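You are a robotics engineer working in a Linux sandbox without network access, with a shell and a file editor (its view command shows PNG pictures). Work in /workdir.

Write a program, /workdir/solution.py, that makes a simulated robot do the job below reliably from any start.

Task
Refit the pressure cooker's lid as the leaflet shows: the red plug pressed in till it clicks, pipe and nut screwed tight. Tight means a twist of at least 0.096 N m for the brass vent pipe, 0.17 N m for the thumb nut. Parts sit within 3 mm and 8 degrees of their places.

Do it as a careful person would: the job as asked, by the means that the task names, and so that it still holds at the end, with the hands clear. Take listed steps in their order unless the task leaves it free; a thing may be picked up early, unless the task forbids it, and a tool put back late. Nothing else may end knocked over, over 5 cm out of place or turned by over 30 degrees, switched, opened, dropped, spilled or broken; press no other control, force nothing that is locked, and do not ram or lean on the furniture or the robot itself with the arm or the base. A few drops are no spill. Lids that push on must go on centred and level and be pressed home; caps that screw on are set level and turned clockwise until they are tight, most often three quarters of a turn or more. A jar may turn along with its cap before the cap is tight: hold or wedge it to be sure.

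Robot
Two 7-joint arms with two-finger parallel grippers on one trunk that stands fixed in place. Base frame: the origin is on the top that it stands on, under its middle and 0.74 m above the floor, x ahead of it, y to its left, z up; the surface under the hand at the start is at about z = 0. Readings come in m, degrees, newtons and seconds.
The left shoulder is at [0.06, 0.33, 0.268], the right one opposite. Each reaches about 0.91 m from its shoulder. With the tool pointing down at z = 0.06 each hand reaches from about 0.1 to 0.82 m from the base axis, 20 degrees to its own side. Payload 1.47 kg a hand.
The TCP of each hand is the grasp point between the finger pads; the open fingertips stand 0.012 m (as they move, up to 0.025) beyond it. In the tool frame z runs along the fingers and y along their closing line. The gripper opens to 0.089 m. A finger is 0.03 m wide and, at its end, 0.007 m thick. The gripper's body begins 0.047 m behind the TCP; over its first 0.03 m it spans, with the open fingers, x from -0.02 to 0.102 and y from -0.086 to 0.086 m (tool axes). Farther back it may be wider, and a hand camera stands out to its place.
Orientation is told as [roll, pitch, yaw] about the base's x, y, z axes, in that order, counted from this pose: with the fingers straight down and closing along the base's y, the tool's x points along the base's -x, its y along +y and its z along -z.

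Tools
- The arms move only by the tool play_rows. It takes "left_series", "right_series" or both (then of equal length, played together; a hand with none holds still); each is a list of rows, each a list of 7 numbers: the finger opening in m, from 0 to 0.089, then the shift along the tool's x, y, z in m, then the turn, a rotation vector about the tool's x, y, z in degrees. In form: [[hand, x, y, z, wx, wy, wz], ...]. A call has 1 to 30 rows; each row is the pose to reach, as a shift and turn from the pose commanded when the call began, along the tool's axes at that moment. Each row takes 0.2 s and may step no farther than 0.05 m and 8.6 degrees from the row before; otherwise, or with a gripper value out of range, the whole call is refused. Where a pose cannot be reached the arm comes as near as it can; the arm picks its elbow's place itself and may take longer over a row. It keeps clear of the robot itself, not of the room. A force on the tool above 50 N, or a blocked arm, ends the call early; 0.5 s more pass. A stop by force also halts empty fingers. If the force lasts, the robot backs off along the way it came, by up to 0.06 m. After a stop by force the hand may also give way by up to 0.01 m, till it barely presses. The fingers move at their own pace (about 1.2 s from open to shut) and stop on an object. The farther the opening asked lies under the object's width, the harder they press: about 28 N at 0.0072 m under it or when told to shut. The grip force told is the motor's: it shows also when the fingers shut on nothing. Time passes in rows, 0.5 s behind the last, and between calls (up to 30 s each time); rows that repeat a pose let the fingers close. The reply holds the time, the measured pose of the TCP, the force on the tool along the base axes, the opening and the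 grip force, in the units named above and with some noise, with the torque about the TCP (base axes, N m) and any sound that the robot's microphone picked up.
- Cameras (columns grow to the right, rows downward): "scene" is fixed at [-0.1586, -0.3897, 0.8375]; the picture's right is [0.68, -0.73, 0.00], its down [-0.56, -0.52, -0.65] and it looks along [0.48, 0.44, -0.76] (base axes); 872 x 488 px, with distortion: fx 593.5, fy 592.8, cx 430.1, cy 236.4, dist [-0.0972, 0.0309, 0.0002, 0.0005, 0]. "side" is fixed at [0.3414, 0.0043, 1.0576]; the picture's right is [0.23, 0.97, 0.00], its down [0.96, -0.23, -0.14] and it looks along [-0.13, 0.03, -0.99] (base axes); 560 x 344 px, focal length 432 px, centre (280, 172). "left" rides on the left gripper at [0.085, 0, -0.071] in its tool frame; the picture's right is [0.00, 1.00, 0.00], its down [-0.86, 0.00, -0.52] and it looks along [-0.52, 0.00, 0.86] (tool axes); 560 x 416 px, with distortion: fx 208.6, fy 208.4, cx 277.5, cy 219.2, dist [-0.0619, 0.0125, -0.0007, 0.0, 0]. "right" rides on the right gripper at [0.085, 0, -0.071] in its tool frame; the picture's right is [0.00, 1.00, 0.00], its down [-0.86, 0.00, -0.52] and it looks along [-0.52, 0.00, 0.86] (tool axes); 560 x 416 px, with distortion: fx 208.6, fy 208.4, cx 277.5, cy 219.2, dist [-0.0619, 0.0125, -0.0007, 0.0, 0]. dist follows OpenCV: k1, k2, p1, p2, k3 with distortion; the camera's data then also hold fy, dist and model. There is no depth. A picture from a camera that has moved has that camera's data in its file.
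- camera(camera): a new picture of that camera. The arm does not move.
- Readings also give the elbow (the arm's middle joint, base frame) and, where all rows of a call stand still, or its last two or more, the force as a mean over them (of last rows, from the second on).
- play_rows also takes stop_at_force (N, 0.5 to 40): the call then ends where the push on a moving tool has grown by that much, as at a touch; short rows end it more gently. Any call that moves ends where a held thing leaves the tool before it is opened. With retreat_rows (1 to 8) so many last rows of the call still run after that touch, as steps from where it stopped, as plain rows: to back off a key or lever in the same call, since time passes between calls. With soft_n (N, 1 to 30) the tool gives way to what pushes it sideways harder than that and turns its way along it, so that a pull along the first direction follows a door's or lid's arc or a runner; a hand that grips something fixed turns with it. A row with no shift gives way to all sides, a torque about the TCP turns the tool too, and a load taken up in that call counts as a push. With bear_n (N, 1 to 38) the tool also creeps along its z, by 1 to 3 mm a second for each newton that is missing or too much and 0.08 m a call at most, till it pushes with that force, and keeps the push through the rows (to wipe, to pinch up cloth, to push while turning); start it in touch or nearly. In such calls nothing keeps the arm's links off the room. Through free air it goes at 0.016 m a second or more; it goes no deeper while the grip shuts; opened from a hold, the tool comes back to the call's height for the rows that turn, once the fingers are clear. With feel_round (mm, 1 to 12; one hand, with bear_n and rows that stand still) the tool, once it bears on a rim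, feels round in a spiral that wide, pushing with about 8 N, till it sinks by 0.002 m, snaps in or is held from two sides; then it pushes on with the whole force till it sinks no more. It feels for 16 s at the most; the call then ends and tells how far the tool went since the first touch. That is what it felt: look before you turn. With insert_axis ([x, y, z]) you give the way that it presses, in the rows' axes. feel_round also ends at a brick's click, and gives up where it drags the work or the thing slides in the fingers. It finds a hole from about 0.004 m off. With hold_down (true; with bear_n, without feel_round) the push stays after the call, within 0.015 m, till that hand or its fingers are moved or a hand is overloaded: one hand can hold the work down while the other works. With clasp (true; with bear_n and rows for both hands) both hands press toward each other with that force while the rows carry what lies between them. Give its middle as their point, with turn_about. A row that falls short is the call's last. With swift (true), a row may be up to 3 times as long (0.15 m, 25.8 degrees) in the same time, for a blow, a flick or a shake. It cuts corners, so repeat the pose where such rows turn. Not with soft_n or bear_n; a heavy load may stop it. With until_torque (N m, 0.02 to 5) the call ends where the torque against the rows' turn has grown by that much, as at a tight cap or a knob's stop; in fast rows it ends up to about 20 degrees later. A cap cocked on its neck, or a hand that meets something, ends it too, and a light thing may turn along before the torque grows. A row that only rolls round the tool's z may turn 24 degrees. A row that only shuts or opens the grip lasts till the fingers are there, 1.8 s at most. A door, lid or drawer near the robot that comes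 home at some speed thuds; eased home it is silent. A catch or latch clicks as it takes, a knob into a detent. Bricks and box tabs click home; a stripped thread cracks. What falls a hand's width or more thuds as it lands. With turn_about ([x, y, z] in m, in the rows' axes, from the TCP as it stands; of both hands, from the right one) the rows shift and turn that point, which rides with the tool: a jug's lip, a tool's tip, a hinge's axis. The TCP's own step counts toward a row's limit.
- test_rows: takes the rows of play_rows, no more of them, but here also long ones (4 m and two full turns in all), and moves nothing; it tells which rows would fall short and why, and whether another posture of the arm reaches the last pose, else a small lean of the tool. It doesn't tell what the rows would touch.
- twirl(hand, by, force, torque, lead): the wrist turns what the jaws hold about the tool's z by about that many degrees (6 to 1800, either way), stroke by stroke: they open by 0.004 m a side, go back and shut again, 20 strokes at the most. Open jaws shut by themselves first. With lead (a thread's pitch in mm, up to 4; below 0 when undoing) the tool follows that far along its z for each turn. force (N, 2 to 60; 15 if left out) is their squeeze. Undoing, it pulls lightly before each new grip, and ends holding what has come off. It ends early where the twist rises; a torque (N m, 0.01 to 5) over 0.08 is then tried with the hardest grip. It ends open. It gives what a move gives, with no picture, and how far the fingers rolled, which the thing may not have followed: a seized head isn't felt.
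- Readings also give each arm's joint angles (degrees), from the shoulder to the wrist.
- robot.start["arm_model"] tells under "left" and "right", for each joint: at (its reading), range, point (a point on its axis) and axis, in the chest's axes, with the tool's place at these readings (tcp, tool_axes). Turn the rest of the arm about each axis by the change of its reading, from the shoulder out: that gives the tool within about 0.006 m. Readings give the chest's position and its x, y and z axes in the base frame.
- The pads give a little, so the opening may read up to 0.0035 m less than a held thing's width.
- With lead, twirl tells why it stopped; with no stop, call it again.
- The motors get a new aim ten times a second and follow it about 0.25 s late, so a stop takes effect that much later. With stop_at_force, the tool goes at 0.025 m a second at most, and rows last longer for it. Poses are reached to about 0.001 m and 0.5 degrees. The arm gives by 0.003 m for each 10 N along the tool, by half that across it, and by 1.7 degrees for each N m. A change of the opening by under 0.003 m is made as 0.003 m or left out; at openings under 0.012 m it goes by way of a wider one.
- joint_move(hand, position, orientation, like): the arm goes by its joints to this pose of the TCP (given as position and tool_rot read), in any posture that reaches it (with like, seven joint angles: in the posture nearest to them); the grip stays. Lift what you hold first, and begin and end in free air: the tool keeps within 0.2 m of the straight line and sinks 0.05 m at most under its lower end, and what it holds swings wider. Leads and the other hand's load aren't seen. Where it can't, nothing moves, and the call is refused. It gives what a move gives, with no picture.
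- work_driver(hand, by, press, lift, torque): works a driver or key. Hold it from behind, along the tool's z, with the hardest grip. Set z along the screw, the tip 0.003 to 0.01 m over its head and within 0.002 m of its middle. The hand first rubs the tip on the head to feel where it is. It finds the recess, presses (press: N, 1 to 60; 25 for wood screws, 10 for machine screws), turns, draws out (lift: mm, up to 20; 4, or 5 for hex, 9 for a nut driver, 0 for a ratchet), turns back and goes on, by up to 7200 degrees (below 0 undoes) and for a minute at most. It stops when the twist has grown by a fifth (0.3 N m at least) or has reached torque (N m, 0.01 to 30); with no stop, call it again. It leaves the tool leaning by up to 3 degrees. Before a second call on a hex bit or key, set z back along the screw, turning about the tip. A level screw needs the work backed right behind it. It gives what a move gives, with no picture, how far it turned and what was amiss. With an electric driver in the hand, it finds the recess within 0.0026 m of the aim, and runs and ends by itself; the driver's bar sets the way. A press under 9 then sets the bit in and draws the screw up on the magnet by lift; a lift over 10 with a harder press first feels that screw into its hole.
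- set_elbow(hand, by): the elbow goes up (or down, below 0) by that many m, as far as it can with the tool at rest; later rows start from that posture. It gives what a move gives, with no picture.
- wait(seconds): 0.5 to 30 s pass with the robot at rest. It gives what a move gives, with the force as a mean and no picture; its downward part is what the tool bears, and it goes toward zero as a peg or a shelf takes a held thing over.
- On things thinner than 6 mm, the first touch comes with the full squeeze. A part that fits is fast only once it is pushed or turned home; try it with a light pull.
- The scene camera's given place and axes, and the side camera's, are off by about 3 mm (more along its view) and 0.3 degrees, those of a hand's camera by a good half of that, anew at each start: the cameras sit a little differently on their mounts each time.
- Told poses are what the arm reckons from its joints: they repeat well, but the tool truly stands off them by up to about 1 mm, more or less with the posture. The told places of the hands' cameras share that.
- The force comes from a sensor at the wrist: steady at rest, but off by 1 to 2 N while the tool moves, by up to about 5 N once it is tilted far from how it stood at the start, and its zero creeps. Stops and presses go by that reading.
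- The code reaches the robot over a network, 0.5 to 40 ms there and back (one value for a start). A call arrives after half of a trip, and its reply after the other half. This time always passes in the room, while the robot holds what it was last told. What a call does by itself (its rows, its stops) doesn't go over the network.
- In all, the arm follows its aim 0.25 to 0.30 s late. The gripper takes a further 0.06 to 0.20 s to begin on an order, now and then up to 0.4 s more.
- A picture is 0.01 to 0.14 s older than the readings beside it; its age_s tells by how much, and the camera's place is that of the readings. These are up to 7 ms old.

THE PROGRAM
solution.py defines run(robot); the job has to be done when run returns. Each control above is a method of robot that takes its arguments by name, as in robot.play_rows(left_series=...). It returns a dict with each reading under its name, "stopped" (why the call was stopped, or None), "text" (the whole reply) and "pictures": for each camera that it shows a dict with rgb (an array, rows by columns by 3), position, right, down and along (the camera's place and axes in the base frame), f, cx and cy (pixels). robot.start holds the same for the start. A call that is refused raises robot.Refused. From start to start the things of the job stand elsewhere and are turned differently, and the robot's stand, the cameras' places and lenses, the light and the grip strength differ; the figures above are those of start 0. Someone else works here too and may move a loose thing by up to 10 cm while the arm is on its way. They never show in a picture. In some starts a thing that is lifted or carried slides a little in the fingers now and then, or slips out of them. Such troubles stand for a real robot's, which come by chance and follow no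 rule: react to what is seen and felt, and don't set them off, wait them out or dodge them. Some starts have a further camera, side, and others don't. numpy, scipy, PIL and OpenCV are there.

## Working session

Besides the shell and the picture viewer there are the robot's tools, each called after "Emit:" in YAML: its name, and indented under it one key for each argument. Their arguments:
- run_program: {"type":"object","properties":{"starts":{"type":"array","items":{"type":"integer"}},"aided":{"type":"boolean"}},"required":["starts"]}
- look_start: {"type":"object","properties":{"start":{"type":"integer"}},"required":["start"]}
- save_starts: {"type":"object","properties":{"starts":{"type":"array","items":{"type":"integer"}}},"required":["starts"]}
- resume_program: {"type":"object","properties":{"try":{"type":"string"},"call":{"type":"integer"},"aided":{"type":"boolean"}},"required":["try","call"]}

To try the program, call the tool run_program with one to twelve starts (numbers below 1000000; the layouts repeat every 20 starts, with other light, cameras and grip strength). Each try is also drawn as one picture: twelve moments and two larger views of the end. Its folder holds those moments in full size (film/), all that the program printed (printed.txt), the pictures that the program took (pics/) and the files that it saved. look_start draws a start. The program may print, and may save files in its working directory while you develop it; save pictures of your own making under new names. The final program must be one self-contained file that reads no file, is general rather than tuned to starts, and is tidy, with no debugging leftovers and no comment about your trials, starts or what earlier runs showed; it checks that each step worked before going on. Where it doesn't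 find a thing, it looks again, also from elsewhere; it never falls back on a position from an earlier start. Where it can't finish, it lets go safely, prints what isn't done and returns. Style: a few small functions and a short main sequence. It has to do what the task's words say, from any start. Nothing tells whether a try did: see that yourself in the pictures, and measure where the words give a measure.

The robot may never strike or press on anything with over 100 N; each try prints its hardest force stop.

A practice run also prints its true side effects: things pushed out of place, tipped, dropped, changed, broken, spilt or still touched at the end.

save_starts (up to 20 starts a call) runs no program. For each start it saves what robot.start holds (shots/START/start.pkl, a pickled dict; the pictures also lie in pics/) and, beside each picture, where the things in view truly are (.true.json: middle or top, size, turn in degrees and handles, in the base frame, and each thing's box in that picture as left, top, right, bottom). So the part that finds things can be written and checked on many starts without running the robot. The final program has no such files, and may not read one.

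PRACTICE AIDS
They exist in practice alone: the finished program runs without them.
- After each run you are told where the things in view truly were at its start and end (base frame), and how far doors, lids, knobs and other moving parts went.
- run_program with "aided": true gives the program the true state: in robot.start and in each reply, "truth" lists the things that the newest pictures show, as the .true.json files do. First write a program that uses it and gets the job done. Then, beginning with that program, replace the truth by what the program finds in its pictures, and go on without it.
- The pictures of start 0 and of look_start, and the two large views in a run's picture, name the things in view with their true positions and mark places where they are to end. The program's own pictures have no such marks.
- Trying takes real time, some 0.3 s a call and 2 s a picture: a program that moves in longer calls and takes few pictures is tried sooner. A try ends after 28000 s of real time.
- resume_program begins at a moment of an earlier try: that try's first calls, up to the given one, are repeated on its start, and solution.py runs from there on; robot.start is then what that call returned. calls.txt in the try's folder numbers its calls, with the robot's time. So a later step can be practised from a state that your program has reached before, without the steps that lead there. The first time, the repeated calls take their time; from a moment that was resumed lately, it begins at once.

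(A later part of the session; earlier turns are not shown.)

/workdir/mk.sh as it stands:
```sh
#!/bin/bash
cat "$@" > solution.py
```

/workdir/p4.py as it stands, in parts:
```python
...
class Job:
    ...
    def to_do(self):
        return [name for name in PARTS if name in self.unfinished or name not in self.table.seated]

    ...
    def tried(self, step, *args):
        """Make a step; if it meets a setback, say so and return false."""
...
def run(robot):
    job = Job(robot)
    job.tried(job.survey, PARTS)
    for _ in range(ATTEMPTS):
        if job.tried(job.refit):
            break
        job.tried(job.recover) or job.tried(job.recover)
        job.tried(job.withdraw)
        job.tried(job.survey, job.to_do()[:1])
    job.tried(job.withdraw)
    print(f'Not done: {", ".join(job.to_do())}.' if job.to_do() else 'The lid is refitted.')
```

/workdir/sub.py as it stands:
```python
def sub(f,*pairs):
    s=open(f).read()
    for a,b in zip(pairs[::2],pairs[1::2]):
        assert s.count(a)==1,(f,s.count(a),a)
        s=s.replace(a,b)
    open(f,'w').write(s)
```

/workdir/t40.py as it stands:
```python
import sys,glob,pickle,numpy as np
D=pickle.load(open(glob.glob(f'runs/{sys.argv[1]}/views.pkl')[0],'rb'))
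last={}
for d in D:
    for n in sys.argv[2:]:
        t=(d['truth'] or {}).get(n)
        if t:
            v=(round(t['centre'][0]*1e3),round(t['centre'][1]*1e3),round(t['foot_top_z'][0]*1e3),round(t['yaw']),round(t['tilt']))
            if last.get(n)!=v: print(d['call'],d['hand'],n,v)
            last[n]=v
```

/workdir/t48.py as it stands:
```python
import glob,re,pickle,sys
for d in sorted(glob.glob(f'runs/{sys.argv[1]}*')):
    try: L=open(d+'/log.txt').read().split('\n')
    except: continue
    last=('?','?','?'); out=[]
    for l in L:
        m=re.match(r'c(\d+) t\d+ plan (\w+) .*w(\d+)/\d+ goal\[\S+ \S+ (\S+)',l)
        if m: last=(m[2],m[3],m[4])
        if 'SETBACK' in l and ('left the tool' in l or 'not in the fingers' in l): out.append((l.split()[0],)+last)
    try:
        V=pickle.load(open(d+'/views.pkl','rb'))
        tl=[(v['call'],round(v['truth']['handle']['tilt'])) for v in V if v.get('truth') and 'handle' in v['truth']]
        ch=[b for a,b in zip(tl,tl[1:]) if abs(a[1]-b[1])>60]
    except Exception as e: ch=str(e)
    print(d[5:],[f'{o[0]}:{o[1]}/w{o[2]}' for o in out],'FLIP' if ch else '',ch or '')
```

Emit:
run_program:
  starts: [100,101,102,103,104,106,107,109,113,115,116,118]
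  aided: true

```text
start 100: the program ran to its end; ended at 860 s after 558 calls; force stops 0; side effects: none; picture: runs/048_start100/film.png
truly, at the start (base frame, m): small cooker lid middle [0.222, -0.067, 0.03], turned 116.0 degrees; yellow pressure pin middle [0.385, 0.144, 0.011], turned 44.0 degrees; valve weight middle [0.385, 0.229, 0.016], turned -109.0 degrees; black lid handle middle [0.407, -0.168, 0.008], turned 101.0 degrees; red safety plug middle [0.236, 0.083, 0.01], turned 117.0 degrees; brass vent pipe middle [0.272, 0.383, 0.01], turned -157.0 degrees; thumb nut middle [0.287, -0.224, 0.007], turned 157.0 degrees; leaflet middle [0.558, 0.029, 0.133], turned -90.0 degrees; valve board middle [0.23, 0.27, 0.009], turned -90.0 degrees
truly, at the end (base frame, m): small cooker lid middle [0.222, -0.07, 0.03], turned 116.0 degrees; yellow pressure pin middle [0.211, -0.116, 0.038], turned 1.0 degrees; valve weight middle [0.223, -0.071, 0.066], turned -161.0 degrees; black lid handle middle [0.172, 0.031, 0.038], turned 116.0 degrees; red safety plug middle [0.265, -0.09, 0.038], turned 105.0 degrees; brass vent pipe middle [0.222, -0.07, 0.047], turned 113.0 degrees; thumb nut middle [0.192, -0.008, 0.053], turned -70.0 degrees
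The lid is refitted.
END calls 558 tests 72 t 860 real 1628 cpu 54

start 101: the program ran to its end; ended at 910 s after 564 calls; force stops 0; side effects: none; picture: runs/048_start101/film.png
truly, at the start (base frame, m): small cooker lid middle [0.276, 0.037, 0.03], turned -69.0 degrees; yellow pressure pin middle [0.226, 0.513, 0.011], turned 132.0 degrees; valve weight middle [0.092, 0.019, 0.016], turned -94.0 degrees; black lid handle middle [0.335, -0.27, 0.008], turned -34.0 degrees; red safety plug middle [0.24, 0.245, 0.01], turned 42.0 degrees; brass vent pipe middle [0.301, 0.303, 0.01], turned 26.0 degrees; thumb nut middle [0.146, -0.131, 0.007], turned -70.0 degrees; leaflet middle [0.523, 0.026, 0.133], turned -88.0 degrees; valve board middle [0.18, 0.32, 0.009], turned -90.0 degrees
truly, at the end (base frame, m): small cooker lid middle [0.281, 0.037, 0.03], turned -71.0 degrees; yellow pressure pin middle [0.298, 0.08, 0.038], turned 31.0 degrees; valve weight middle [0.282, 0.036, 0.066], turned -90.0 degrees; black lid handle middle [0.318, -0.07, 0.038], turned -71.0 degrees; red safety plug middle [0.241, 0.061, 0.038], turned 104.0 degrees; brass vent pipe middle [0.281, 0.037, 0.047], turned 99.0 degrees; thumb nut middle [0.304, -0.03, 0.053], turned 34.0 degrees
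The lid is refitted.
END calls 564 tests 69 t 910 real 1660 cpu 49

start 102: the program ran to its end; ended at 1488 s after 1110 calls; force stops 0; side effects: none; picture: runs/048_start102/film.png
truly, at the start (base frame, m): small cooker lid middle [0.219, -0.011, 0.03], turned -34.0 degrees; yellow pressure pin middle [0.458, 0.173, 0.011], turned 97.0 degrees; valve weight middle [0.151, 0.241, 0.016], turned -131.0 degrees; black lid handle middle [0.226, -0.208, 0.008], turned 28.0 degrees; red safety plug middle [0.393, 0.094, 0.01], turned 16.0 degrees; brass vent pipe middle [0.467, 0.087, 0.01], turned 43.0 degrees; thumb nut middle [0.185, -0.392, 0.007], turned -152.0 degrees; valve board middle [0.28, 0.22, 0.009], turned -90.0 degrees; leaflet middle [0.624, -0.109, 0.133], turned -92.0 degrees
truly, at the end (base frame, m): small cooker lid middle [0.22, -0.01, 0.03], turned -36.0 degrees; yellow pressure pin middle [0.208, 0.035, 0.038], turned 47.0 degrees; valve weight middle [0.22, -0.01, 0.066], turned -77.0 degrees; black lid handle middle [0.312, -0.076, 0.038], turned -36.0 degrees; red safety plug middle [0.173, -0.013, 0.038], turned -26.0 degrees; brass vent pipe middle [0.22, -0.01, 0.047], turned -53.0 degrees; thumb nut middle [0.276, -0.051, 0.053], turned -173.0 degrees
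Setback: stopped in row 2 (left hand): the held thing left the tool; the commanded pose is now the measured one
Setback: stopped in row 2 (right hand): the held thing left the tool; the commanded pose is now the measured one
Setback: stopped in row 13 (right hand): the held thing left the tool; the commanded pose is now the measured one
Setback: stopped in row 6 (right hand): the held thing left the tool; the commanded pose is now the measured one
Setback: the nut is upside down
Setback: stopped in row 1 (right hand): the held thing left the tool; the commanded pose is now the measured one
Setback: the nut is upside down
Setback: stopped in row 10 (right hand): the held thing left the tool; the commanded pose is now the measured one
The lid is refitted.
END calls 1110 tests 213 t 1488 real 2523 cpu 105

start 103: the program ran to its end; ended at 868 s after 578 calls; force stops 0; side effects: none; picture: runs/048_start103/film.png
truly, at the start (base frame, m): small cooker lid middle [0.255, -0.092, 0.03], turned 153.0 degrees; yellow pressure pin middle [0.047, -0.102, 0.011], turned 38.0 degrees; valve weight middle [0.314, 0.088, 0.016], turned -30.0 degrees; black lid handle middle [0.214, -0.373, 0.008], turned 31.0 degrees; red safety plug middle [0.384, 0.091, 0.01], turned -93.0 degrees; brass vent pipe middle [0.118, 0.085, 0.01], turned -19.0 degrees; thumb nut middle [0.374, -0.369, 0.007], turned -173.0 degrees; leaflet middle [0.534, -0.1, 0.133], turned -90.0 degrees; valve board middle [0.18, 0.17, 0.009], turned -90.0 degrees
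truly, at the end (base frame, m): small cooker lid middle [0.256, -0.093, 0.03], turned 153.0 degrees; yellow pressure pin middle [0.274, -0.136, 0.038], turned 56.0 degrees; valve weight middle [0.256, -0.092, 0.066], turned -50.0 degrees; black lid handle middle [0.155, -0.042, 0.038], turned 153.0 degrees; red safety plug middle [0.302, -0.082, 0.038], turned -108.0 degrees; brass vent pipe middle [0.256, -0.093, 0.047], turned 114.0 degrees; thumb nut middle [0.194, -0.061, 0.053], turned -21.0 degrees
The lid is refitted.
END calls 578 tests 76 t 868 real 1655 cpu 53

start 104: the program ran to its end; ended at 939 s after 629 calls; force stops 0; side effects: none; picture: runs/048_start104/film.png
truly, at the start (base frame, m): small cooker lid middle [0.393, -0.11, 0.03], turned -145.0 degrees; yellow pressure pin middle [0.195, -0.092, 0.011], turned -37.0 degrees; valve weight middle [0.303, 0.317, 0.016], turned -132.0 degrees; black lid handle middle [0.45, -0.399, 0.008], turned 87.0 degrees; red safety plug middle [0.167, -0.034, 0.01], turned -33.0 degrees; brass vent pipe middle [0.218, 0.185, 0.01], turned 112.0 degrees; thumb nut middle [0.34, -0.281, 0.007], turned -132.0 degrees; leaflet middle [0.634, -0.15, 0.133], turned -90.0 degrees; valve board middle [0.28, 0.12, 0.009], turned -90.0 degrees
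truly, at the end (base frame, m): small cooker lid middle [0.396, -0.113, 0.03], turned -146.0 degrees; yellow pressure pin middle [0.443, -0.118, 0.038], turned -71.0 degrees; valve weight middle [0.396, -0.114, 0.066], turned -180.0 degrees; black lid handle middle [0.302, -0.177, 0.038], turned -146.0 degrees; red safety plug middle [0.409, -0.068, 0.038], turned -11.0 degrees; brass vent pipe middle [0.396, -0.113, 0.047], turned 29.0 degrees; thumb nut middle [0.338, -0.152, 0.053], turned -27.0 degrees
Setback: the pipe is not in the fingers
The lid is refitted.
END calls 629 tests 83 t 939 real 1698 cpu 56

start 106: the program ran to its end; ended at 869 s after 571 calls; force stops 0; side effects: none; picture: runs/048_start106/film.png
truly, at the start (base frame, m): small cooker lid middle [0.175, -0.117, 0.03], turned -178.0 degrees; yellow pressure pin middle [0.458, 0.066, 0.011], turned 92.0 degrees; valve weight middle [0.134, 0.027, 0.016], turned -178.0 degrees; black lid handle middle [0.369, -0.182, 0.008], turned -146.0 degrees; red safety plug middle [0.311, -0.044, 0.01], turned 12.0 degrees; brass vent pipe middle [0.284, 0.351, 0.01], turned -168.0 degrees; thumb nut middle [0.415, -0.062, 0.007], turned 9.0 degrees; valve board middle [0.28, 0.22, 0.009], turned -90.0 degrees; leaflet middle [0.618, -0.061, 0.133], turned -92.0 degrees
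truly, at the end (base frame, m): small cooker lid middle [0.178, -0.122, 0.03], turned 180.0 degrees; valve weight middle [0.178, -0.122, 0.066], turned 106.0 degrees; black lid handle middle [0.064, -0.123, 0.038], turned -180.0 degrees; red safety plug middle [0.214, -0.092, 0.038], turned 1.0 degrees; brass vent pipe middle [0.178, -0.122, 0.047], turned 96.0 degrees; thumb nut middle [0.108, -0.122, 0.053], turned 56.0 degrees
Setback: the pipe is not in the fingers
The lid is refitted.
END calls 571 tests 77 t 869 real 1550 cpu 54

start 107: the program ran to its end; ended at 1073 s after 739 calls; force stops 0; side effects: none; picture: runs/048_start107/film.png
truly, at the start (base frame, m): small cooker lid middle [0.175, -0.02, 0.03], turned -74.0 degrees; yellow pressure pin middle [0.321, -0.08, 0.011], turned 138.0 degrees; valve weight middle [0.373, -0.049, 0.016], turned 57.0 degrees; black lid handle middle [0.51, -0.219, 0.008], turned 171.0 degrees; red safety plug middle [0.408, 0.202, 0.01], turned -59.0 degrees; brass vent pipe middle [0.166, 0.165, 0.01], turned 146.0 degrees; thumb nut middle [0.364, -0.166, 0.007], turned 173.0 degrees; leaflet middle [0.602, 0.053, 0.133], turned -86.0 degrees; valve board middle [0.28, 0.22, 0.009], turned -90.0 degrees
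truly, at the end (base frame, m): small cooker lid middle [0.176, -0.021, 0.03], turned -74.0 degrees; yellow pressure pin middle [0.195, 0.022, 0.038], turned 149.0 degrees; valve weight middle [0.176, -0.021, 0.066], turned 35.0 degrees; black lid handle middle [0.208, -0.13, 0.038], turned -74.0 degrees; red safety plug middle [0.137, 0.005, 0.038], turned -61.0 degrees; brass vent pipe middle [0.176, -0.021, 0.047], turned -144.0 degrees; thumb nut middle [0.195, -0.088, 0.053], turned -62.0 degrees
Setback: stopped in row 1 (left hand): the held thing left the tool; the commanded pose is now the measured one
Setback: stopped in row 1 (left hand): the held thing left the tool; the commanded pose is now the measured one
The lid is refitted.
END calls 739 tests 107 t 1073 real 1876 cpu 74

start 109: the program ran to its end; ended at 1028 s after 695 calls; force stops 0; side effects: none; picture: runs/048_start109/film.png
truly, at the start (base frame, m): small cooker lid middle [0.285, 0.054, 0.03], turned -90.0 degrees; yellow pressure pin middle [0.166, 0.021, 0.011], turned 6.0 degrees; valve weight middle [0.427, 0.079, 0.016], turned 111.0 degrees; black lid handle middle [0.266, -0.208, 0.008], turned -94.0 degrees; red safety plug middle [0.138, 0.19, 0.01], turned 103.0 degrees; brass vent pipe middle [0.264, 0.386, 0.01], turned -13.0 degrees; thumb nut middle [0.249, -0.324, 0.007], turned 89.0 degrees; leaflet middle [0.574, -0.03, 0.133], turned -88.0 degrees; valve board middle [0.23, 0.27, 0.009], turned -90.0 degrees
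truly, at the end (base frame, m): small cooker lid middle [0.289, 0.051, 0.03], turned -94.0 degrees; yellow pressure pin middle [0.321, 0.085, 0.038], turned 33.0 degrees; valve weight middle [0.289, 0.051, 0.066], turned 105.0 degrees; black lid handle middle [0.282, -0.062, 0.038], turned -93.0 degrees; red safety plug middle [0.261, 0.089, 0.038], turned -163.0 degrees; brass vent pipe middle [0.289, 0.051, 0.047], turned -33.0 degrees; thumb nut middle [0.284, -0.019, 0.053], turned -167.0 degrees
Setback: the pipe is not in the fingers
Setback: stopped in row 1 (left hand): the held thing left the tool; the commanded pose is now the measured one
The lid is refitted.
END calls 695 tests 118 t 1028 real 1834 cpu 64

start 113: the program ran to its end; ended at 919 s after 609 calls; force stops 0; side effects: none; picture: runs/048_start113/film.png
truly, at the start (base frame, m): small cooker lid middle [0.226, -0.117, 0.03], turned -74.0 degrees; yellow pressure pin middle [0.266, 0.059, 0.011], turned -176.0 degrees; valve weight middle [0.311, 0.277, 0.016], turned -14.0 degrees; black lid handle middle [-0.01, -0.187, 0.008], turned -107.0 degrees; red safety plug middle [0.114, 0.127, 0.01], turned -97.0 degrees; brass vent pipe middle [0.286, 0.168, 0.01], turned -20.0 degrees; thumb nut middle [0.374, -0.104, 0.007], turned 7.0 degrees; leaflet middle [0.527, -0.014, 0.133], turned -91.0 degrees
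truly, at the end (base frame, m): small cooker lid middle [0.225, -0.12, 0.03], turned -76.0 degrees; yellow pressure pin middle [0.246, -0.077, 0.038], turned 165.0 degrees; valve weight middle [0.226, -0.12, 0.066], turned -69.0 degrees; black lid handle middle [0.254, -0.229, 0.038], turned -75.0 degrees; red safety plug middle [0.187, -0.092, 0.038], turned -128.0 degrees; brass vent pipe middle [0.225, -0.12, 0.047], turned 154.0 degrees; thumb nut middle [0.243, -0.187, 0.053], turned 84.0 degrees
The lid is refitted.
END calls 609 tests 87 t 919 real 1673 cpu 49

start 115: the program ran to its end; ended at 977 s after 695 calls; force stops 0; side effects: none; picture: runs/048_start115/film.png
truly, at the start (base frame, m): small cooker lid middle [0.262, -0.142, 0.03], turned -132.0 degrees; yellow pressure pin middle [0.353, 0.227, 0.011], turned 148.0 degrees; valve weight middle [0.186, 0.064, 0.016], turned 40.0 degrees; black lid handle middle [0.341, -0.419, 0.008], turned 121.0 degrees; red safety plug middle [0.157, 0.211, 0.01], turned -126.0 degrees; brass vent pipe middle [0.193, 0.297, 0.01], turned 137.0 degrees; thumb nut middle [0.488, -0.394, 0.007], turned -149.0 degrees; leaflet middle [0.574, -0.106, 0.133], turned -90.0 degrees; valve board middle [0.28, 0.22, 0.009], turned -90.0 degrees
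truly, at the end (base frame, m): small cooker lid middle [0.265, -0.145, 0.03], turned -134.0 degrees; yellow pressure pin middle [0.311, -0.14, 0.038], turned 108.0 degrees; valve weight middle [0.265, -0.145, 0.066], turned 33.0 degrees; black lid handle middle [0.186, -0.227, 0.038], turned -134.0 degrees; red safety plug middle [0.268, -0.098, 0.038], turned -34.0 degrees; brass vent pipe middle [0.265, -0.145, 0.047], turned 109.0 degrees; thumb nut middle [0.216, -0.195, 0.053], turned 95.0 degrees
The lid is refitted.
END calls 695 tests 125 t 977 real 1758 cpu 50

start 116: the program ran to its end; ended at 823 s after 551 calls; force stops 0; side effects: none; picture: runs/048_start116/film.png
truly, at the start (base frame, m): small cooker lid middle [0.266, -0.019, 0.03], turned -101.0 degrees; yellow pressure pin middle [0.442, 0.013, 0.011], turned 69.0 degrees; valve weight middle [0.316, 0.31, 0.016], turned -19.0 degrees; black lid handle middle [0.268, -0.257, 0.008], turned 179.0 degrees; red safety plug middle [0.241, -0.158, 0.01], turned 146.0 degrees; brass vent pipe middle [0.168, 0.128, 0.01], turned 154.0 degrees; thumb nut middle [0.408, -0.146, 0.007], turned -11.0 degrees; leaflet middle [0.584, -0.05, 0.133], turned -90.0 degrees; valve board middle [0.23, 0.22, 0.009], turned -90.0 degrees
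truly, at the end (base frame, m): small cooker lid middle [0.273, -0.019, 0.03], turned -104.0 degrees; yellow pressure pin middle [0.31, 0.008, 0.038], turned 76.0 degrees; valve weight middle [0.273, -0.02, 0.066], turned -79.0 degrees; black lid handle middle [0.246, -0.129, 0.038], turned -104.0 degrees; red safety plug middle [0.252, 0.023, 0.038], turned 161.0 degrees; brass vent pipe middle [0.273, -0.019, 0.047], turned -16.0 degrees; thumb nut middle [0.256, -0.087, 0.053], turned 95.0 degrees
The lid is refitted.
END calls 551 tests 72 t 823 real 1550 cpu 49

start 118: the program ran to its end; ended at 994 s after 712 calls; force stops 0; side effects: none; picture: runs/048_start118/film.png
truly, at the start (base frame, m): small cooker lid middle [0.395, 0.123, 0.03], turned -71.0 degrees; yellow pressure pin middle [0.109, 0.249, 0.011], turned -74.0 degrees; valve weight middle [0.384, 0.329, 0.016], turned -51.0 degrees; black lid handle middle [0.387, -0.239, 0.008], turned -106.0 degrees; red safety plug middle [0.185, 0.27, 0.01], turned -28.0 degrees; brass vent pipe middle [0.206, 0.144, 0.01], turned 138.0 degrees; thumb nut middle [0.22, 0.007, 0.007], turned -89.0 degrees; leaflet middle [0.634, 0.1, 0.133], turned -90.0 degrees; valve board middle [0.28, 0.37, 0.009], turned -90.0 degrees
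truly, at the end (base frame, m): small cooker lid middle [0.401, 0.125, 0.03], turned -75.0 degrees; yellow pressure pin middle [0.42, 0.167, 0.038], turned -112.0 degrees; valve weight middle [0.401, 0.125, 0.066], turned -87.0 degrees; black lid handle middle [0.431, 0.016, 0.038], turned -75.0 degrees; red safety plug middle [0.362, 0.152, 0.038], turned 58.0 degrees; brass vent pipe middle [0.401, 0.125, 0.047], turned 152.0 degrees; thumb nut middle [0.418, 0.057, 0.053], turned -15.0 degrees; valve board middle [0.28, 0.37, 0.009], turned -90.0 degrees
Setback: the left hand fell short
The lid is refitted.
END calls 712 tests 137 t 994 real 1788 cpu 54
```

```bash
cd /workdir; python3 t48.py 048 2>&1 | tail -20; grep -h "turn_back\|shove" runs/048_*/log.txt | cut -c1-150; for s in 104 106 109; do n=$(grep -n "SETBACK the pipe is not" runs/048_start$s/log.txt | head -1 | cut -d: -f1); echo == $s; sed -n "$((n-5)),$((n))p" runs/048_start$s/log.txt | cut -c1-190; grep -A8 "SETBACK the pipe is not" runs/048_start$s/log.txt | grep "find pipe" | cut -c1-150; done; echo == 118;  n=$(grep -n "SETBACK" runs/048_start118/log.txt | head -1 | cut -d: -f1); sed -n "$((n-5)),$((n+2))p" runs/048_start118/log.txt | cut -c1-190
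```

```text
048_start100 []  
048_start101 []  
048_start102 ['c226:pipe/w19', 'c576:handle/w28', 'c691:nut/w25', 'c753:nut/w25', 'c829:nut/w25', 'c905:nut/w25']  
048_start103 []  
048_start104 ['c208:pipe/w19']  
048_start106 ['c158:pipe/w8']  
048_start107 ['c165:pipe/w19', 'c230:pipe/w37']  
048_start109 ['c211:pipe/w37', 'c278:pipe/w37']  
048_start113 []  
048_start115 []  
048_start116 []  
048_start118 []  
c517 t799 shove handle -> None 
c517 t799 turn_back -> None [221.2 -70.0 13.2 116.1 0]
c538 t810 shove handle -> None 
c538 t810 turn_back -> None [254.9 -93.3 13.2 153.0 0]
c700 t1017 shove handle -> None 
c700 t1017 turn_back -> None [174.7 -20.6 13.2 -73.6 0]
== 104
c181 t241 plan pipe False -> (L Move(grip[273.0 -17.9 29.6 27.8 50] w6/26 goal[250.0 -30.0 18.5 207.8 0] 0)) 
c188 t249 find pipe list -> True [260.2 -51.1 9.3 27.9 90] <pipe 261 -50 f-4 y-62 t90> [0.58, 0.73, 0.0, 0.0, 0.0]
c188 t249 pick L pipe -> None w 0.0260
c195 t258 plan pipe False -> (R Move(grip[257.1 -52.7 28.0 207.9 0] w19/33 goal[220.0 -30.0 9.3 331.9 90] 0)) 
c202 t268 find pipe list -> True [258.7 -51.7 9.3 29.2 90] <pipe 261 -50 f-4 y-62 t90> [0.76]
c208 t276 SETBACK the pipe is not in the fingers (0.026, 0.0)
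c251 t328 find pipe dict -> True [226.2 -112.5 9.3 -18.8 90] <pipe 228 -112 f-2 y-107 t90> [0.73, 0.0, 0.0, 0.0]
c259 t342 find pipe list -> True [226.4 -113.4 9.3 -16.8 90] <pipe 228 -112 f-2 y-107 t90> [0.78]
== 106
c143 t195      {'stop_at_force': 2.5} [ 212.7 -147.3   72.4] 107.6 F [0.0, 0.2, 0.7] Mz 0.01 gap 0.0 r 7: the force on the tool changed by as
c143 t195 touch L pin -> -0.0006 
c144 t196 fit pin -> None 
c146 t196 plan pipe False -> (L Move(grip[310.9 356.8 28.0 191.9 0] w8/26 goal[250.0 60.0 9.3 35.2 90] 0)) 
c152 t204 find pipe list -> True [285.4 351.5 9.3 191.5 90] <pipe 284 351 f0 y-168 t90> [0.76]
c158 t212 SETBACK the pipe is not in the fingers (0.0, 0.0887)
c201 t267 find pipe dict -> True [194.3 390.0 9.3 85.8 90] <pipe 194 391 f0 y174 t90> [0.58, 0.0, 0.0, 0.0]
c213 t287 find pipe list -> True [193.8 389.0 9.3 82.4 90] <pipe 194 391 f0 y174 t90> [0.74]
== 109
c189 t233 touch L pin -> -0.0004 
c190 t234 fit pin -> None 
c195 t242   test: right hand would fall short: row 22, 23, 24 (row 22: the arm is stretched; short by 0.094 m and 12.0 degrees; no clear posture rea
c197 t242 plan pipe False -> (L Move(grip[263.9 387.2 31.6 256.0 -20] w37/51 goal[370.0 270.0 9.3 259.0 90] 0)) 
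c203 t249 find pipe list -> True [263.1 385.2 9.3 -12.5 90] <pipe 264 386 f0 y-13 t90> [0.76]
c211 t260 SETBACK the pipe is not in the fingers (0.0, 0.0888)
c254 t313 find pipe dict -> True [198.6 399.3 9.3 -9.0 90] <pipe 199 399 f0 y-100 t90> [0.73, 0.0, 0.0, 0.0]
== 118
c204 t234   test: right hand would fall short: row 16, 17, 18, 19 (row 16: the arm would meet the other arm; short by 0.044 m and 6.0 degrees; no cl
c205 t234   test: right hand would fall short: row 16, 17, 18, 19 (row 16: the arm would meet the other arm; short by 0.03 m and 0.0 degrees; no cle
c206 t234   test: right hand would fall short: row 16, 17, 18, 19 (row 16: the arm would meet the other arm; short by 0.022 m and 3.0 degrees; no cl
c208 t234 plan pin False -> (L Move(grip[117.3 244.7 36.6 150.0 -35] w13/27 goal[250.0 60.0 10.5 -114.9 0] 0)) 
c214 t242 find pin list -> True [110.4 249.0 10.5 0.0 0] <pin 109 249 f0 y-74 t0> [0.76]
c220 t248 SETBACK the left hand fell short (0.0267, 0.0321)
c263 t305 find lid dict -> True [394.4 124.3 13.2 -70.0 0] <lid 394 123 f0 y-70 t0> [0.77]
c263 t305 find lid dict -> True [394.4 124.3 13.2 -70.0 0] <lid 394 123 f0 y-70 t0> [0.77]
```

View /workdir/runs/048_start106/film.png

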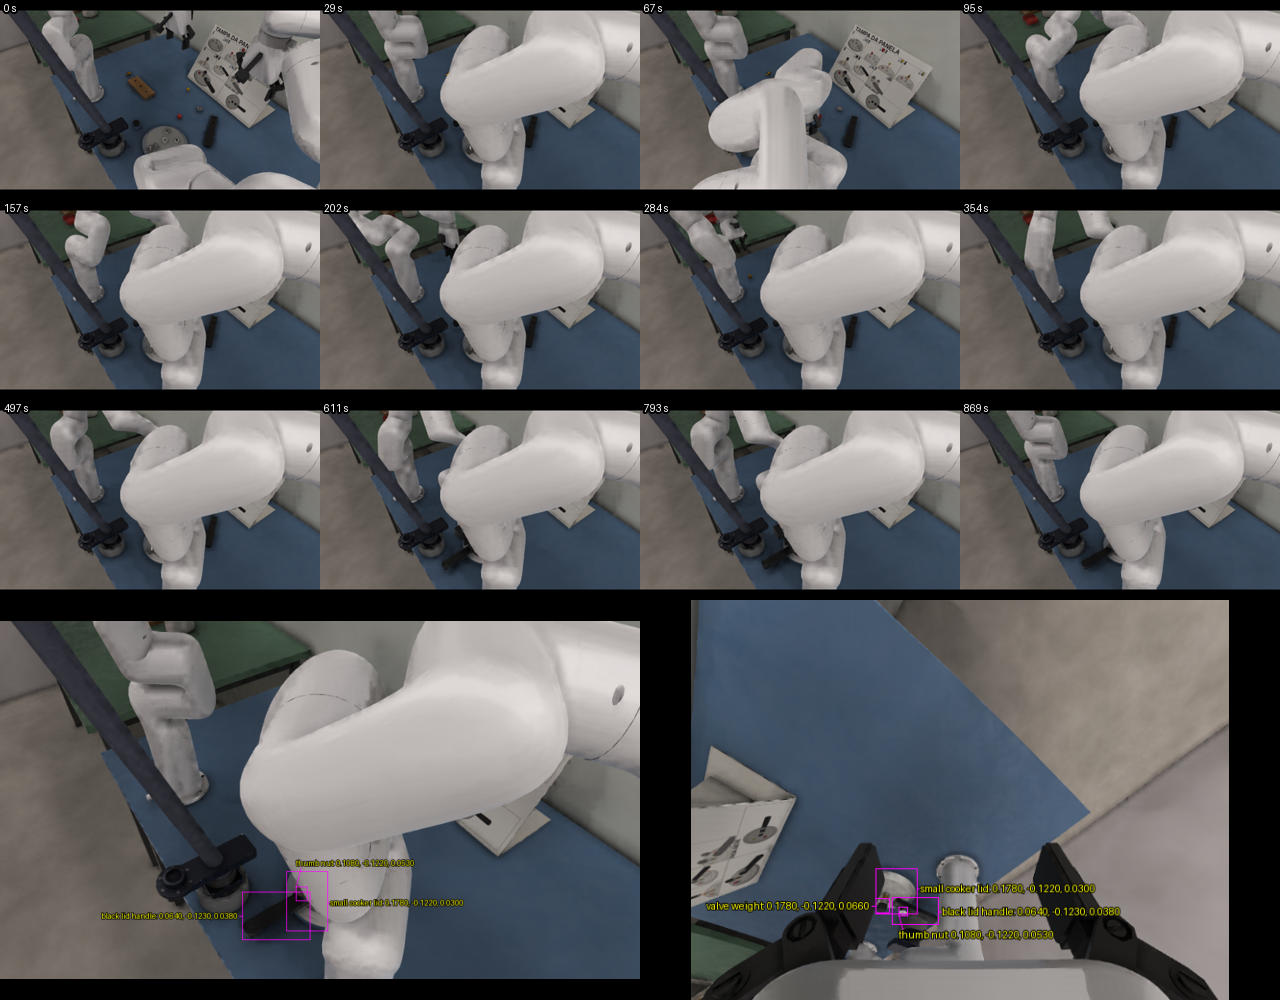

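```bash
cd /workdir && python3 t40.py 048_start106 pin lid | tail -4; cat p2.py
```

```text
375 left lid (178, -121, 0, -180, 0)
419 left lid (177, -121, 0, -180, 0)
535 left pin (214, -152, 27, 48, 0)
535 left lid (178, -122, 0, 180, 0)


def box(x, y, z, spacing=0.009):
    """Points that fill a box, given by its ranges."""
    ticks = [np.linspace(a, b, int(abs(b - a) / spacing) + 2) for a, b in (x, y, z)]
    return np.array(list(product(*ticks)))


def finger_boxes(gap):
    """Pads and links of both fingers, in the hand's frame (x away from its camera, z up)."""
    g = gap / 2
    one = [box((-0.015, 0.015), (g, g + 0.007), (-TIP, -0.012)),
           box((-0.016, 0.016), (g, g + 0.014), (-0.012, 0.012)),
           box((-0.019, 0.019), (g, g + 0.027), (0.012, 0.035)),
           box((-0.022, 0.022), (0.6 * g, g + 0.044), (0.035, 0.075), 0.02)]
    return one + [points * [1, -1, 1] for points in one]


HAND_BODY = np.concatenate([box((-0.042, 0.042), (-0.066, 0.066), (0.075, 0.17), 0.025),
                            box((-0.108, -0.04), (-0.018, 0.018), (0.062, 0.11), 0.02),
                            box((0.04, 0.06), (-0.024, 0.024), (0.082, 0.13), 0.025),
                            box((-0.05, 0.05), (-0.05, 0.05), (0.17, 0.31), 0.035)])


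# ------------------------------------------------------------------- things

def ring(x, y, z, radius, count):
    """A level circle as edge pieces: each a point and one a little farther along."""
    angle = np.linspace(0, 2 * np.pi, count, endpoint=False)[:, None] + [0, 0.01]
    return np.stack([x + radius * np.cos(angle), y + radius * np.sin(angle), z + 0 * angle], -1)


def polyline(corners, z, spacing=0.003):
    """A level line through these corners, as edge pieces."""
    pieces = []
    for a, b in zip(corners, corners[1:]):
        a, b = np.r_[a, z], np.r_[b, z]
        share = np.linspace(0, 1, int(np.linalg.norm(b - a) / spacing) + 3)[1:-1, None] + [0, 0.001]
        pieces.append(a + share[..., None] * (b - a))
    return np.concatenate(pieces)


def barrel_edges(radius, low, high, eye):
    """The edges of a cylinder about z that show to an eye."""
    near, far = (high, low) if eye[2] > (low + high) / 2 else (low, high)
    facing = np.arctan2(eye[1], eye[0])
    limb = np.arccos(min(radius / np.hypot(*eye[:2]), 0.99))
    at = lambda a, z: np.stack(np.broadcast_arrays(radius * np.cos(a), radius * np.sin(a), z), -1)
    heights = np.linspace(low, high, 7)[1:-1, None] + [0, 0.0001]
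    return np.concatenate([ring(0, 0, near, radius, 28),
                           at(facing + np.linspace(-limb, limb, 10)[:, None] + [0, 0.01], far),
                           at(facing - limb, heights), at(facing + limb, heights)])


class Shape:
    """A round thing's form about its own middle.

    barrels: (radius, from, to, colour), with heights from the foot.
    """
    # Pitches of rest, each with the yaws to try; and turns that only the edges tell apart.
    attitudes = [(0, [0]), (90, range(-90, 90, 15)), (90, range(90, 270, 15)), (180, [0])]
    facings = ()

    def __init__(self, height, barrels):
        self.height, self.colours = height, sorted({colour for *_, colour in barrels})
        self.foot = np.array([0, 0, -height / 2])
        self.barrels = [(r, a - height / 2, b - height / 2) for r, a, b, _ in barrels]
        self.solids = [(np.r_[ring(0, 0, a, r, 16), ring(0, 0, b, r, 16)][:, 0] + self.foot, colour)
                       for r, a, b, colour in barrels]

    points = property(lambda self: np.concatenate([points for points, _ in self.solids]))
    size = property(lambda self: np.ptp(self.points, axis=0).max())
    radius = property(lambda self: self.points[:, 1].max())

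    def rest(self, pitch):
        """Height of the middle over what it stands or lies on."""
        return np.abs(axes([0, 0, 0, 0, pitch])[2]) @ [self.radius, 0, self.height / 2]

    def edges(self, pose, eye):
        """Edge pieces in the base frame; those that the thing itself hides have no length."""
        eye = (eye - pose[:3]) @ axes(pose)
        pieces = np.concatenate([barrel_edges(*barrel, eye) for barrel in self.barrels])
        rays = pieces[:, :1] + np.outer([0.001, 0.002, 0.004, 0.007, 0.011, 0.016], eye / np.linalg.norm(eye))
        out, z = np.hypot(rays[..., 0], rays[..., 1]), rays[..., 2]
        hidden = np.any([(out < r - 0.0005) & (a < z) & (z < b) for r, a, b in self.barrels], axis=(0, 2))
        pieces[hidden, 1] = pieces[hidden, 0]
        return placed(pieces, pose)


class Bar(Shape):
    """A long black thing, given by one half of its outline and the places of its holes."""
    attitudes = [(0, range(-90, 90, 5))]
    facings = (0, 180)

    def __init__(self, height, half, holes=()):
        super().__init__(height, [(max(y for _, y in half), 0, height, 'dull')])
        outline, top = half + [(x, -y) for x, y in half[::-1]] + half[:1], height / 2
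        self.solids = [(np.concatenate([polyline(outline, z, 0.01)[:, 0] for z in (-top, top)]), 'dull')]
        self.marks = np.concatenate([polyline(outline, top)] + [ring(x, 0, top, 0.0037, 20) for x in holes])

    def edges(self, pose, eye):
        return placed(self.marks, pose)


# seat: the part's foot on the lid. proud: how much higher it sits before it is pressed or screwed.
# depth: how far it goes into or onto its seat. bite: the fingertips' height over its foot.
Part = namedtuple('Part', 'seat proud depth width bite torque', defaults=[0])
PARTS = {
    'plug': Part((-0.036, -0.03, 0.028), 0.001, 0.008, 0.018, 0.0095),
    'pin': Part((-0.036, 0.03, 0.027), 0, 0.009, 0.013, 0.0115),
    'pipe': Part((0, 0, 0.028), 0.005, 0.008, 0.0186, 0.0115, 0.096),
    'weight': Part((0, 0, 0.05), 0, 0.015, 0.029, 0.015),
    'handle': Part((0.1135, 0, 0.03), 0, 0.03, 0.028, 0.003),
    'nut': Part((0.07, 0, 0.046), 0.006, 0.014, 0.025, 0.003, 0.17),
}
ON_EDGE = 'handle on its edge'
SHAPES = {
    'plug': Shape(0.019, [(0.0047, 0.0012, 0.008, 'red'), (0.009, 0.008, 0.0178, 'red')]),
    'pin': Shape(0.021, [(0.003, 0.0005, 0.009, 'bright'), (0.0065, 0.009, 0.0205, 'gold')]),
    'pipe': Shape(0.037, [(0.004, 0.0005, 0.0095, 'gold'), (0.0093, 0.0095, 0.0205, 'gold'),
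                          (0.003, 0.0205, 0.037, 'gold')]),
    'weight': Shape(0.032, [(0.004, 0, 0.015, 'bright'), (0.013, 0, 0.015, 'bright'),
                            (0.0143, 0.015, 0.0276, 'black'), (0.0108, 0.0276, 0.032, 'dull')]),
    'handle': Bar(0.016, [(-0.0815, 0.014), (-0.0285, 0.014), (0.066, 0.0165), (0.076, 0.0135), (0.0815, 0.006)],
                  (-0.0705, -0.0435)),
    ON_EDGE: Bar(0.031, [(-0.08, 0.008), (0.08, 0.008)]),
    'nut': Shape(0.014, [(0.0037, 0, 0.014, 'bright'), (0.0125, 0, 0.014, 'bright')]),
}
STUD = Shape(0.012, [(0.003, 0, 0.012, 'bright')])
LID_TOP = 0.0265


class Lid(Shape):
    """The lid, with the parts that are seated on it by now."""
    attitudes = [(0, [0])]
    facings = np.arange(-180, 180, 1.5)
    bare_seats = {
        'plug': ring(-0.036, -0.03, 0.036, 0.011, 24), 'pin': ring(-0.036, 0.03, 0.036, 0.008, 24),
        'pipe': ring(0, 0, 0.036, 0.011, 24),
        'handle': polyline([(0.0345, -0.0135), (0.088, -0.0135), (0.088, 0.0135), (0.0345, 0.0135),
                            (0.0345, -0.0135)], 0.03)}
    posts = [ring(0.043, 0, 0.044, 0.003, 8), ring(0.07, 0, 0.06, 0.003, 8), *bare_seats.values()]

    def __init__(self, seated):
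        super().__init__(LID_TOP, [(0.09, 0, 0.012, 'grey'), (0.074, 0.012, LID_TOP, 'grey')])
        self.rims = np.r_[ring(0, 0, 0.012, 0.09, 90), ring(0, 0, LID_TOP, 0.074, 90)]
        self.seated = seated

    def seat(self, name, pose):
        return shifted(pose, PARTS[name].seat + self.foot - SHAPES[name].foot)

    def stud(self, pose):
        return shifted(pose, (0.07, 0, 0.054) + self.foot)

    def edges(self, pose, eye):
        """Edge pieces of the rims, the stud and each seat or the part in it."""
        pieces = [placed(self.rims + self.foot, pose), STUD.edges(self.stud(pose), eye)]
        for name, marks in self.bare_seats.items():
            if name not in self.seated:
                pieces.append(placed(marks + self.foot, pose))
            elif name != 'pipe':
                droop = np.array([0, 0, -0.0022, 0, 5]) * (name == 'handle')
                pieces.append(SHAPES[name].edges(self.seat(name, pose) + droop, eye))
        return np.concatenate(pieces)


# ------------------------------------------------------------------- vision

GLOSSY = ('grey', 'dull', 'bright')     # only the upper side shows these; the rest mirrors the table


def ramp(value, zero, one):
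    return np.clip((value - zero) / (one - zero), 0, 1).astype(np.float32)


def colour_masks(rgb):
    """How much each pixel shows each colour, judged against the blue table."""
    light = np.log(cv2.GaussianBlur(rgb.astype(np.float32), (0, 0), 0.6) + 6)
    blue = light[..., 2] - light[..., 0]
    table = np.median(light[blue > np.percentile(blue, 88) - 0.15], axis=0)
    red, green, blue = np.moveaxis(light - table, 2, 0)
    warm, reddish = ramp(red - blue, 0.55, 0.85), ramp(red - green, 0.7, 0.95)
    bare = ramp(red - blue, 0.3, 0.15)
    grey = (1 - bare) * (1 - warm)
    return {'table': bare, 'grey': grey, 'red': reddish,
            'gold': warm * (1 - reddish) * ramp(green - blue, 0.2, 0.8),
            'dull': grey * ramp(green, 0.4, 0.15), 'bright': grey * ramp(green, -0.85, -0.45),
            'black': np.maximum(grey * ramp(green, -0.05, -0.35), ramp(green, -0.7, -1) * (1 - warm))}


class View:
    """A picture from a hand's camera, without what the hidden solids cover."""

    def __init__(self, picture, mount, hidden=()):
        self.picture = picture
        self.mounted(mount)
        self.image = cv2.GaussianBlur(np.sqrt(picture['rgb'].astype(np.float32)), (0, 0), 0.6)
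        self.masks = colour_masks(picture['rgb'])
        self.open = np.ones(self.image.shape[:2], np.float32)
        self.open[int(0.88 * len(self.open)):] = 0
        for points in hidden:
            hull = cv2.convexHull(self.pixels(points).round().astype(np.int32))
            cv2.fillConvexPoly(self.open, hull, 0)
            cv2.polylines(self.open, [hull], True, 0, 3)

    def mounted(self, mount):
        """Correct the camera's told place by a shift and a turn along its own axes."""
        u, _, v = np.linalg.svd(np.transpose([self.picture[axis] for axis in CAMERA_AXES]))
        self.eye = self.picture['position'] + u @ v @ mount[:3]
        self.axes = u @ v @ Rotation.from_rotvec(mount[3:]).as_matrix()

    def pixels(self, points):
        """Where points of the base frame lie in the picture."""
        lens = self.picture
        k1, k2, p1, p2, k3 = lens.get('dist', np.zeros(5))
        seen = (points - self.eye) @ self.axes
        x, y = np.moveaxis(np.clip(seen[..., :2] / np.maximum(seen[..., 2:], 1e-3), -2.5, 2.5), -1, 0)
        r = x * x + y * y
        scale = 1 + r * (k1 + r * (k2 + r * k3))
        return np.stack([lens['cx'] + lens['f'] * (x * scale + 2 * p1 * x * y + p2 * (r + 2 * x * x)),
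                         lens['cy'] + lens.get('fy', lens['f']) * (y * scale + p1 * (r + 2 * y * y)
                                                                   + 2 * p2 * x * y)], -1)

    def sample(self, colour, points):
        """The colour's share at these points, and whether they are in sight."""
        where = self.pixels(points).astype(np.float32)
        in_sight = cv2.remap(self.open, where, None, cv2.INTER_LINEAR)
        return cv2.remap(self.masks[colour], where, None, cv2.INTER_LINEAR) * in_sight, in_sight

    def pattern(self, grid):
        """How the picture changes along the first axis of a grid of points, as a unit vector."""
        patch = cv2.remap(self.image, self.pixels(grid).astype(np.float32), None, cv2.INTER_CUBIC)
        change = np.gradient(patch, axis=0).ravel()
        return change / np.linalg.norm(change)

    def edges(self, pieces, reach):
        """For each edge piece: its normal, where along it the picture's edge lies, how clear
        that is, and whether the piece is in sight."""
        ends = self.pixels(pieces)
        normal = (ends[:, 1] - ends[:, 0])[:, ::-1] * [1, -1]
        normal /= np.linalg.norm(normal, axis=1)[:, None] + 1e-12
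        across = np.arange(-reach - 1, reach + 1.1, 0.25)
        where = (ends[:, :1] + across[:, None] * normal[:, None]).astype(np.float32)
        profile = cv2.remap(self.image, where, None, cv2.INTER_CUBIC, borderMode=cv2.BORDER_REPLICATE)
        step = np.linalg.norm(profile[:, 4:] - profile[:, :-4], axis=2)
        before, here, after, across = step[:, :-2], step[:, 1:-1], step[:, 2:], across[3:-3]
        peaks = here * (here >= before) * (here > after)
        best = np.arange(len(ends)), np.argmax(peaks * np.exp(-(across / reach) ** 2), axis=1)
        fine = (before - after)[best] / ((before + after - 2 * here)[best] - 1e-6)
        offset = across[best[1]] + np.clip(fine / 8, -0.25, 0.25)
        in_sight = cv2.remap(self.open, where, None, cv2.INTER_NEAREST).min(axis=1)
        clearness = np.minimum(peaks[best] / 0.6, 1) * in_sight
        return normal, np.sum(normal * ends[:, 0], axis=1) + offset, clearness, in_sight


def level_grid(xs, ys, z):
    return np.stack(np.broadcast_arrays(xs[:, None], ys, z), -1)


def stencils(shape, pose, view, cell, size=64):
    """Weights, by colour, that favour the thing's colours inside its outline and not around it."""
    layers = {colour: np.zeros((size, size), np.uint8) for colour in shape.colours + ['any']}
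    fill = lambda colour, corners, value: cv2.fillConvexPoly(layers[colour], cv2.convexHull(corners),
                                                             value, cv2.LINE_AA, 4)
    solids = [(placed(points, pose), colour) for points, colour in shape.solids]
    for points, colour in sorted(solids, key=lambda solid: -np.linalg.norm(solid[0].mean(0) - view.eye).round(5)):
        rays = points - view.eye
        flat = ((view.eye + rays * (pose[2] - view.eye[2]) / rays[:, 2:] - pose[:3]) / cell)[:, 1::-1]
        flat = (16 * (flat + size // 2)).astype(np.int32)
        for other in layers:
            fill(other, flat, 255 * (other == 'any'))
        fill(colour, flat[points[:, 2] > points[:, 2].mean() - (0.0001 if colour in GLOSSY else 1)], 255)
        if colour in GLOSSY and pose[4] == 90:
            outward = (points - view.eye) @ axes(pose)[:, 2] * np.repeat([-1, 1], len(points) // 2)
            if np.any(outward < 0):
                fill(colour, flat[outward < 0], 0)
    whole, weights, area = layers.pop('any'), {}, 1
    for colour, layer in layers.items():
        inside = sum(cv2.erode(layer, np.ones((2, 2)), anchor=(k, k)) / 2 for k in (0, 1))
        around = cv2.dilate(whole, cv2.getStructuringElement(cv2.MORPH_ELLIPSE, (7, 7))) - whole
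        around = around * (cv2.dilate(layer, np.ones((11, 11))) > 0)
        weights[colour] = inside - around * (inside.sum() / max(around.sum(), 1))
        area += inside.sum()
    return {colour: np.float32(weight / area) for colour, weight in weights.items()}


def match(shape, views, spot, floor, pitch, yaws):
    """The score (up to 1) and pose of the best fit of a thing's outline near a spot."""
    cell = (1.15 * shape.size + 0.05) / 64
    span, z = np.arange(-44, 44) * cell, floor + shape.rest(pitch)
    grid = level_grid(spot[0] + span, spot[1] + span, z)
    patches = {(view, colour): view.sample(colour, grid)[0] for view in views for colour in shape.colours}
    found = []
    for yaw in yaws:
        pose = np.r_[spot, z, yaw, pitch]
        scores = sum(cv2.matchTemplate(patches[view, colour], weights, cv2.TM_CCORR)
                     for view in views for colour, weights in stencils(shape, pose, view, cell).items())
        pose[:2] += (np.array(np.unravel_index(scores.argmax(), scores.shape)) - 12) * cell
        found.append((scores.max() / len(views), pose))
    return best_of(found)


def best_of(found):
    return max(found, key=lambda entry: entry[0], default=(0, None))


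def fit_edges(views, edges_for, start, reaches=(5, 3, 2, 1.5, 1.2), stiffness=0):
    """Fit parameters so that edges_for(parameters, view) lie on the pictures' edges.
    The stiffness holds parameters toward zero."""
    pixels = lambda x: np.concatenate([view.pixels(edges_for(x, view)[:, 0]) for view in views])
    x = np.array(start, float)
    for reach in reaches:
        normal, at, weight, _ = map(np.concatenate, zip(*(view.edges(edges_for(x, view), reach) for view in views)))
        here, step = pixels(x), 0 * x
        motion = np.stack([(pixels(x + nudge) - here) / 1e-6 for nudge in 1e-6 * np.eye(len(x))], -1)
        slopes, miss = np.einsum('ni,nip->np', normal, motion), at - np.sum(normal * here, axis=1)
        damping = np.diag(1e-5 * np.sum(motion ** 2, axis=(0, 1)) + 1e-6 + stiffness)
        for _ in range(10):
            trusted = slopes.T * weight ** 2 / (1 + (4 * (miss - slopes @ step) / reach) ** 2)
            step = np.linalg.solve(trusted @ slopes + damping, trusted @ miss - stiffness * x)
        x += step
    return x


def agreement(shape, pose, views):
    """The share of a thing's edges that the pictures show where the pose has them."""
    shares = []
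    for view in views:
        pieces = shape.edges(pose, view.eye)
        normal, at, weight, in_sight = view.edges(pieces, 2)
        miss = np.sum(normal * view.pixels(pieces[:, 0]), axis=1) - at
        shares.append(np.mean((weight * np.exp(-miss ** 2) + 0.4 * (1 - in_sight))[normal.any(axis=1)]))
    return np.mean(shares)


def refine(shape, views, pose, within=180):
    """The pose fitted to the pictures' edges; for lid and handle also the way they point, within an angle."""
    turns = len(shape.facings) or pose[4] == 90
    posed = lambda x: np.array([x[0], x[1], pose[2], x[2] if turns else pose[3], pose[4]])
    fit = lambda x: posed(fit_edges(views, lambda x, view: shape.edges(posed(x), view.eye), x[[0, 1, 3]]))
    quality = lambda guess: agreement(shape, guess, views)
    centred = fit(pose)
    guesses = sorted((turned(centred, by) for by in shape.facings if abs(by) <= within), key=quality)[-2:]
    return max(map(fit, guesses), key=quality, default=centred)


def measure(shape, views, spot, floor, likely):
    """How well (up to 1) and in which pose the pictures show a thing near a spot.
    Where they leave it open, the likely yaw and pitch decide."""
    away = lambda view: np.linalg.norm(view.eye[:2] - spot) / view.eye[2]
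    sees = lambda view: away(view) < 2 and view.sample('table', np.array([[[*spot, floor + 0.01]]]))[1][0, 0] > 0.5
    views, found = sorted(filter(sees, views), key=away)[:4], []
    for pitch, yaws in shape.attitudes if views else []:
        score, pose = match(shape, views, spot, floor, pitch, likely[0] + np.array(yaws))
        if score > 0.3:
            pose = refine(shape, views[:3], pose)
            doubt = 0.03 * (pitch != likely[1]) + 0.01 * (yaws[0] > 0 or pitch > 90)
            found.append((0.6 * score + 0.4 * agreement(shape, pose, views[:3]) - doubt, pose))
    return best_of(found)


def offset(shape, view, pose, frame, reach):
    """How far a thing is off a pose, along the x and y of a frame and within this reach of each."""
    posed = lambda x: np.r_[pose[:3] + axes(frame)[:, :2] @ x, pose[3:]]
    start = max(product(*(np.arange(-most, most + 1e-6, 0.0008) for most in reach)),
                key=lambda x: agreement(shape, posed(x), [view]))
    return fit_edges([view], lambda x, view: shape.edges(posed(x), view.eye), start, (2, 1.5))


def measure_mount(shape, views, pose):
    """How the camera truly sits on the hand, and a thing's pose, from views of it from several sides."""
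    posed = lambda x: np.array([x[0], x[1], pose[2], x[2], 0])

    def edges_for(x, view):
        view.mounted(x[3:])
        return shape.edges(posed(x), view.eye)
    x = fit_edges(views, edges_for, np.r_[pose[[0, 1, 3]], np.zeros(6)], (8, 5, 3, 2, 1.5, 1.2),
                  np.r_[np.zeros(6), np.full(3, 1e4)])
    return x[3:], posed(x)
```

```bash
cd /workdir && python3 - <<'E'
from sub import sub
sub('p4.py', '''        if job.tried(job.refit):
            break
''', '''        done = job.tried(job.refit)
        if done:
            break
''', '''    print(f'Not done: {", ".join(job.to_do())}.' if job.to_do() else 'The lid is refitted.')
''', '''    print('The lid is refitted.' if done else f'Not done: {", ".join(job.to_do()) or "the last look at the lid"}.')
''')
E
./mk.sh p1.py p2.py p3.py p4.py; python3 -c "import solution"; python3 -m pyflakes solution.py 2>&1 | head; awk 'length>120' solution.py | wc -l; wc -l solution.py; tail -16 solution.py; grep -n -i "truth\|open(\|pickle\|debug" solution.py; mkdir -p bak8 && cp p?.py solution.py bak8/
```

```text
python3.13: No module named pyflakes
0
1524 solution.py
            return False
        return True


def run(robot):
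    job = Job(robot)
    job.tried(job.survey, PARTS)
    for _ in range(ATTEMPTS):
        done = job.tried(job.refit)
        if done:
            break
        job.tried(job.recover) or job.tried(job.recover)
        job.tried(job.withdraw)
        job.tried(job.survey, job.to_do()[:1])
    job.tried(job.withdraw)
    print('The lid is refitted.' if done else f'Not done: {", ".join(job.to_do()) or "the last look at the lid"}.')
```

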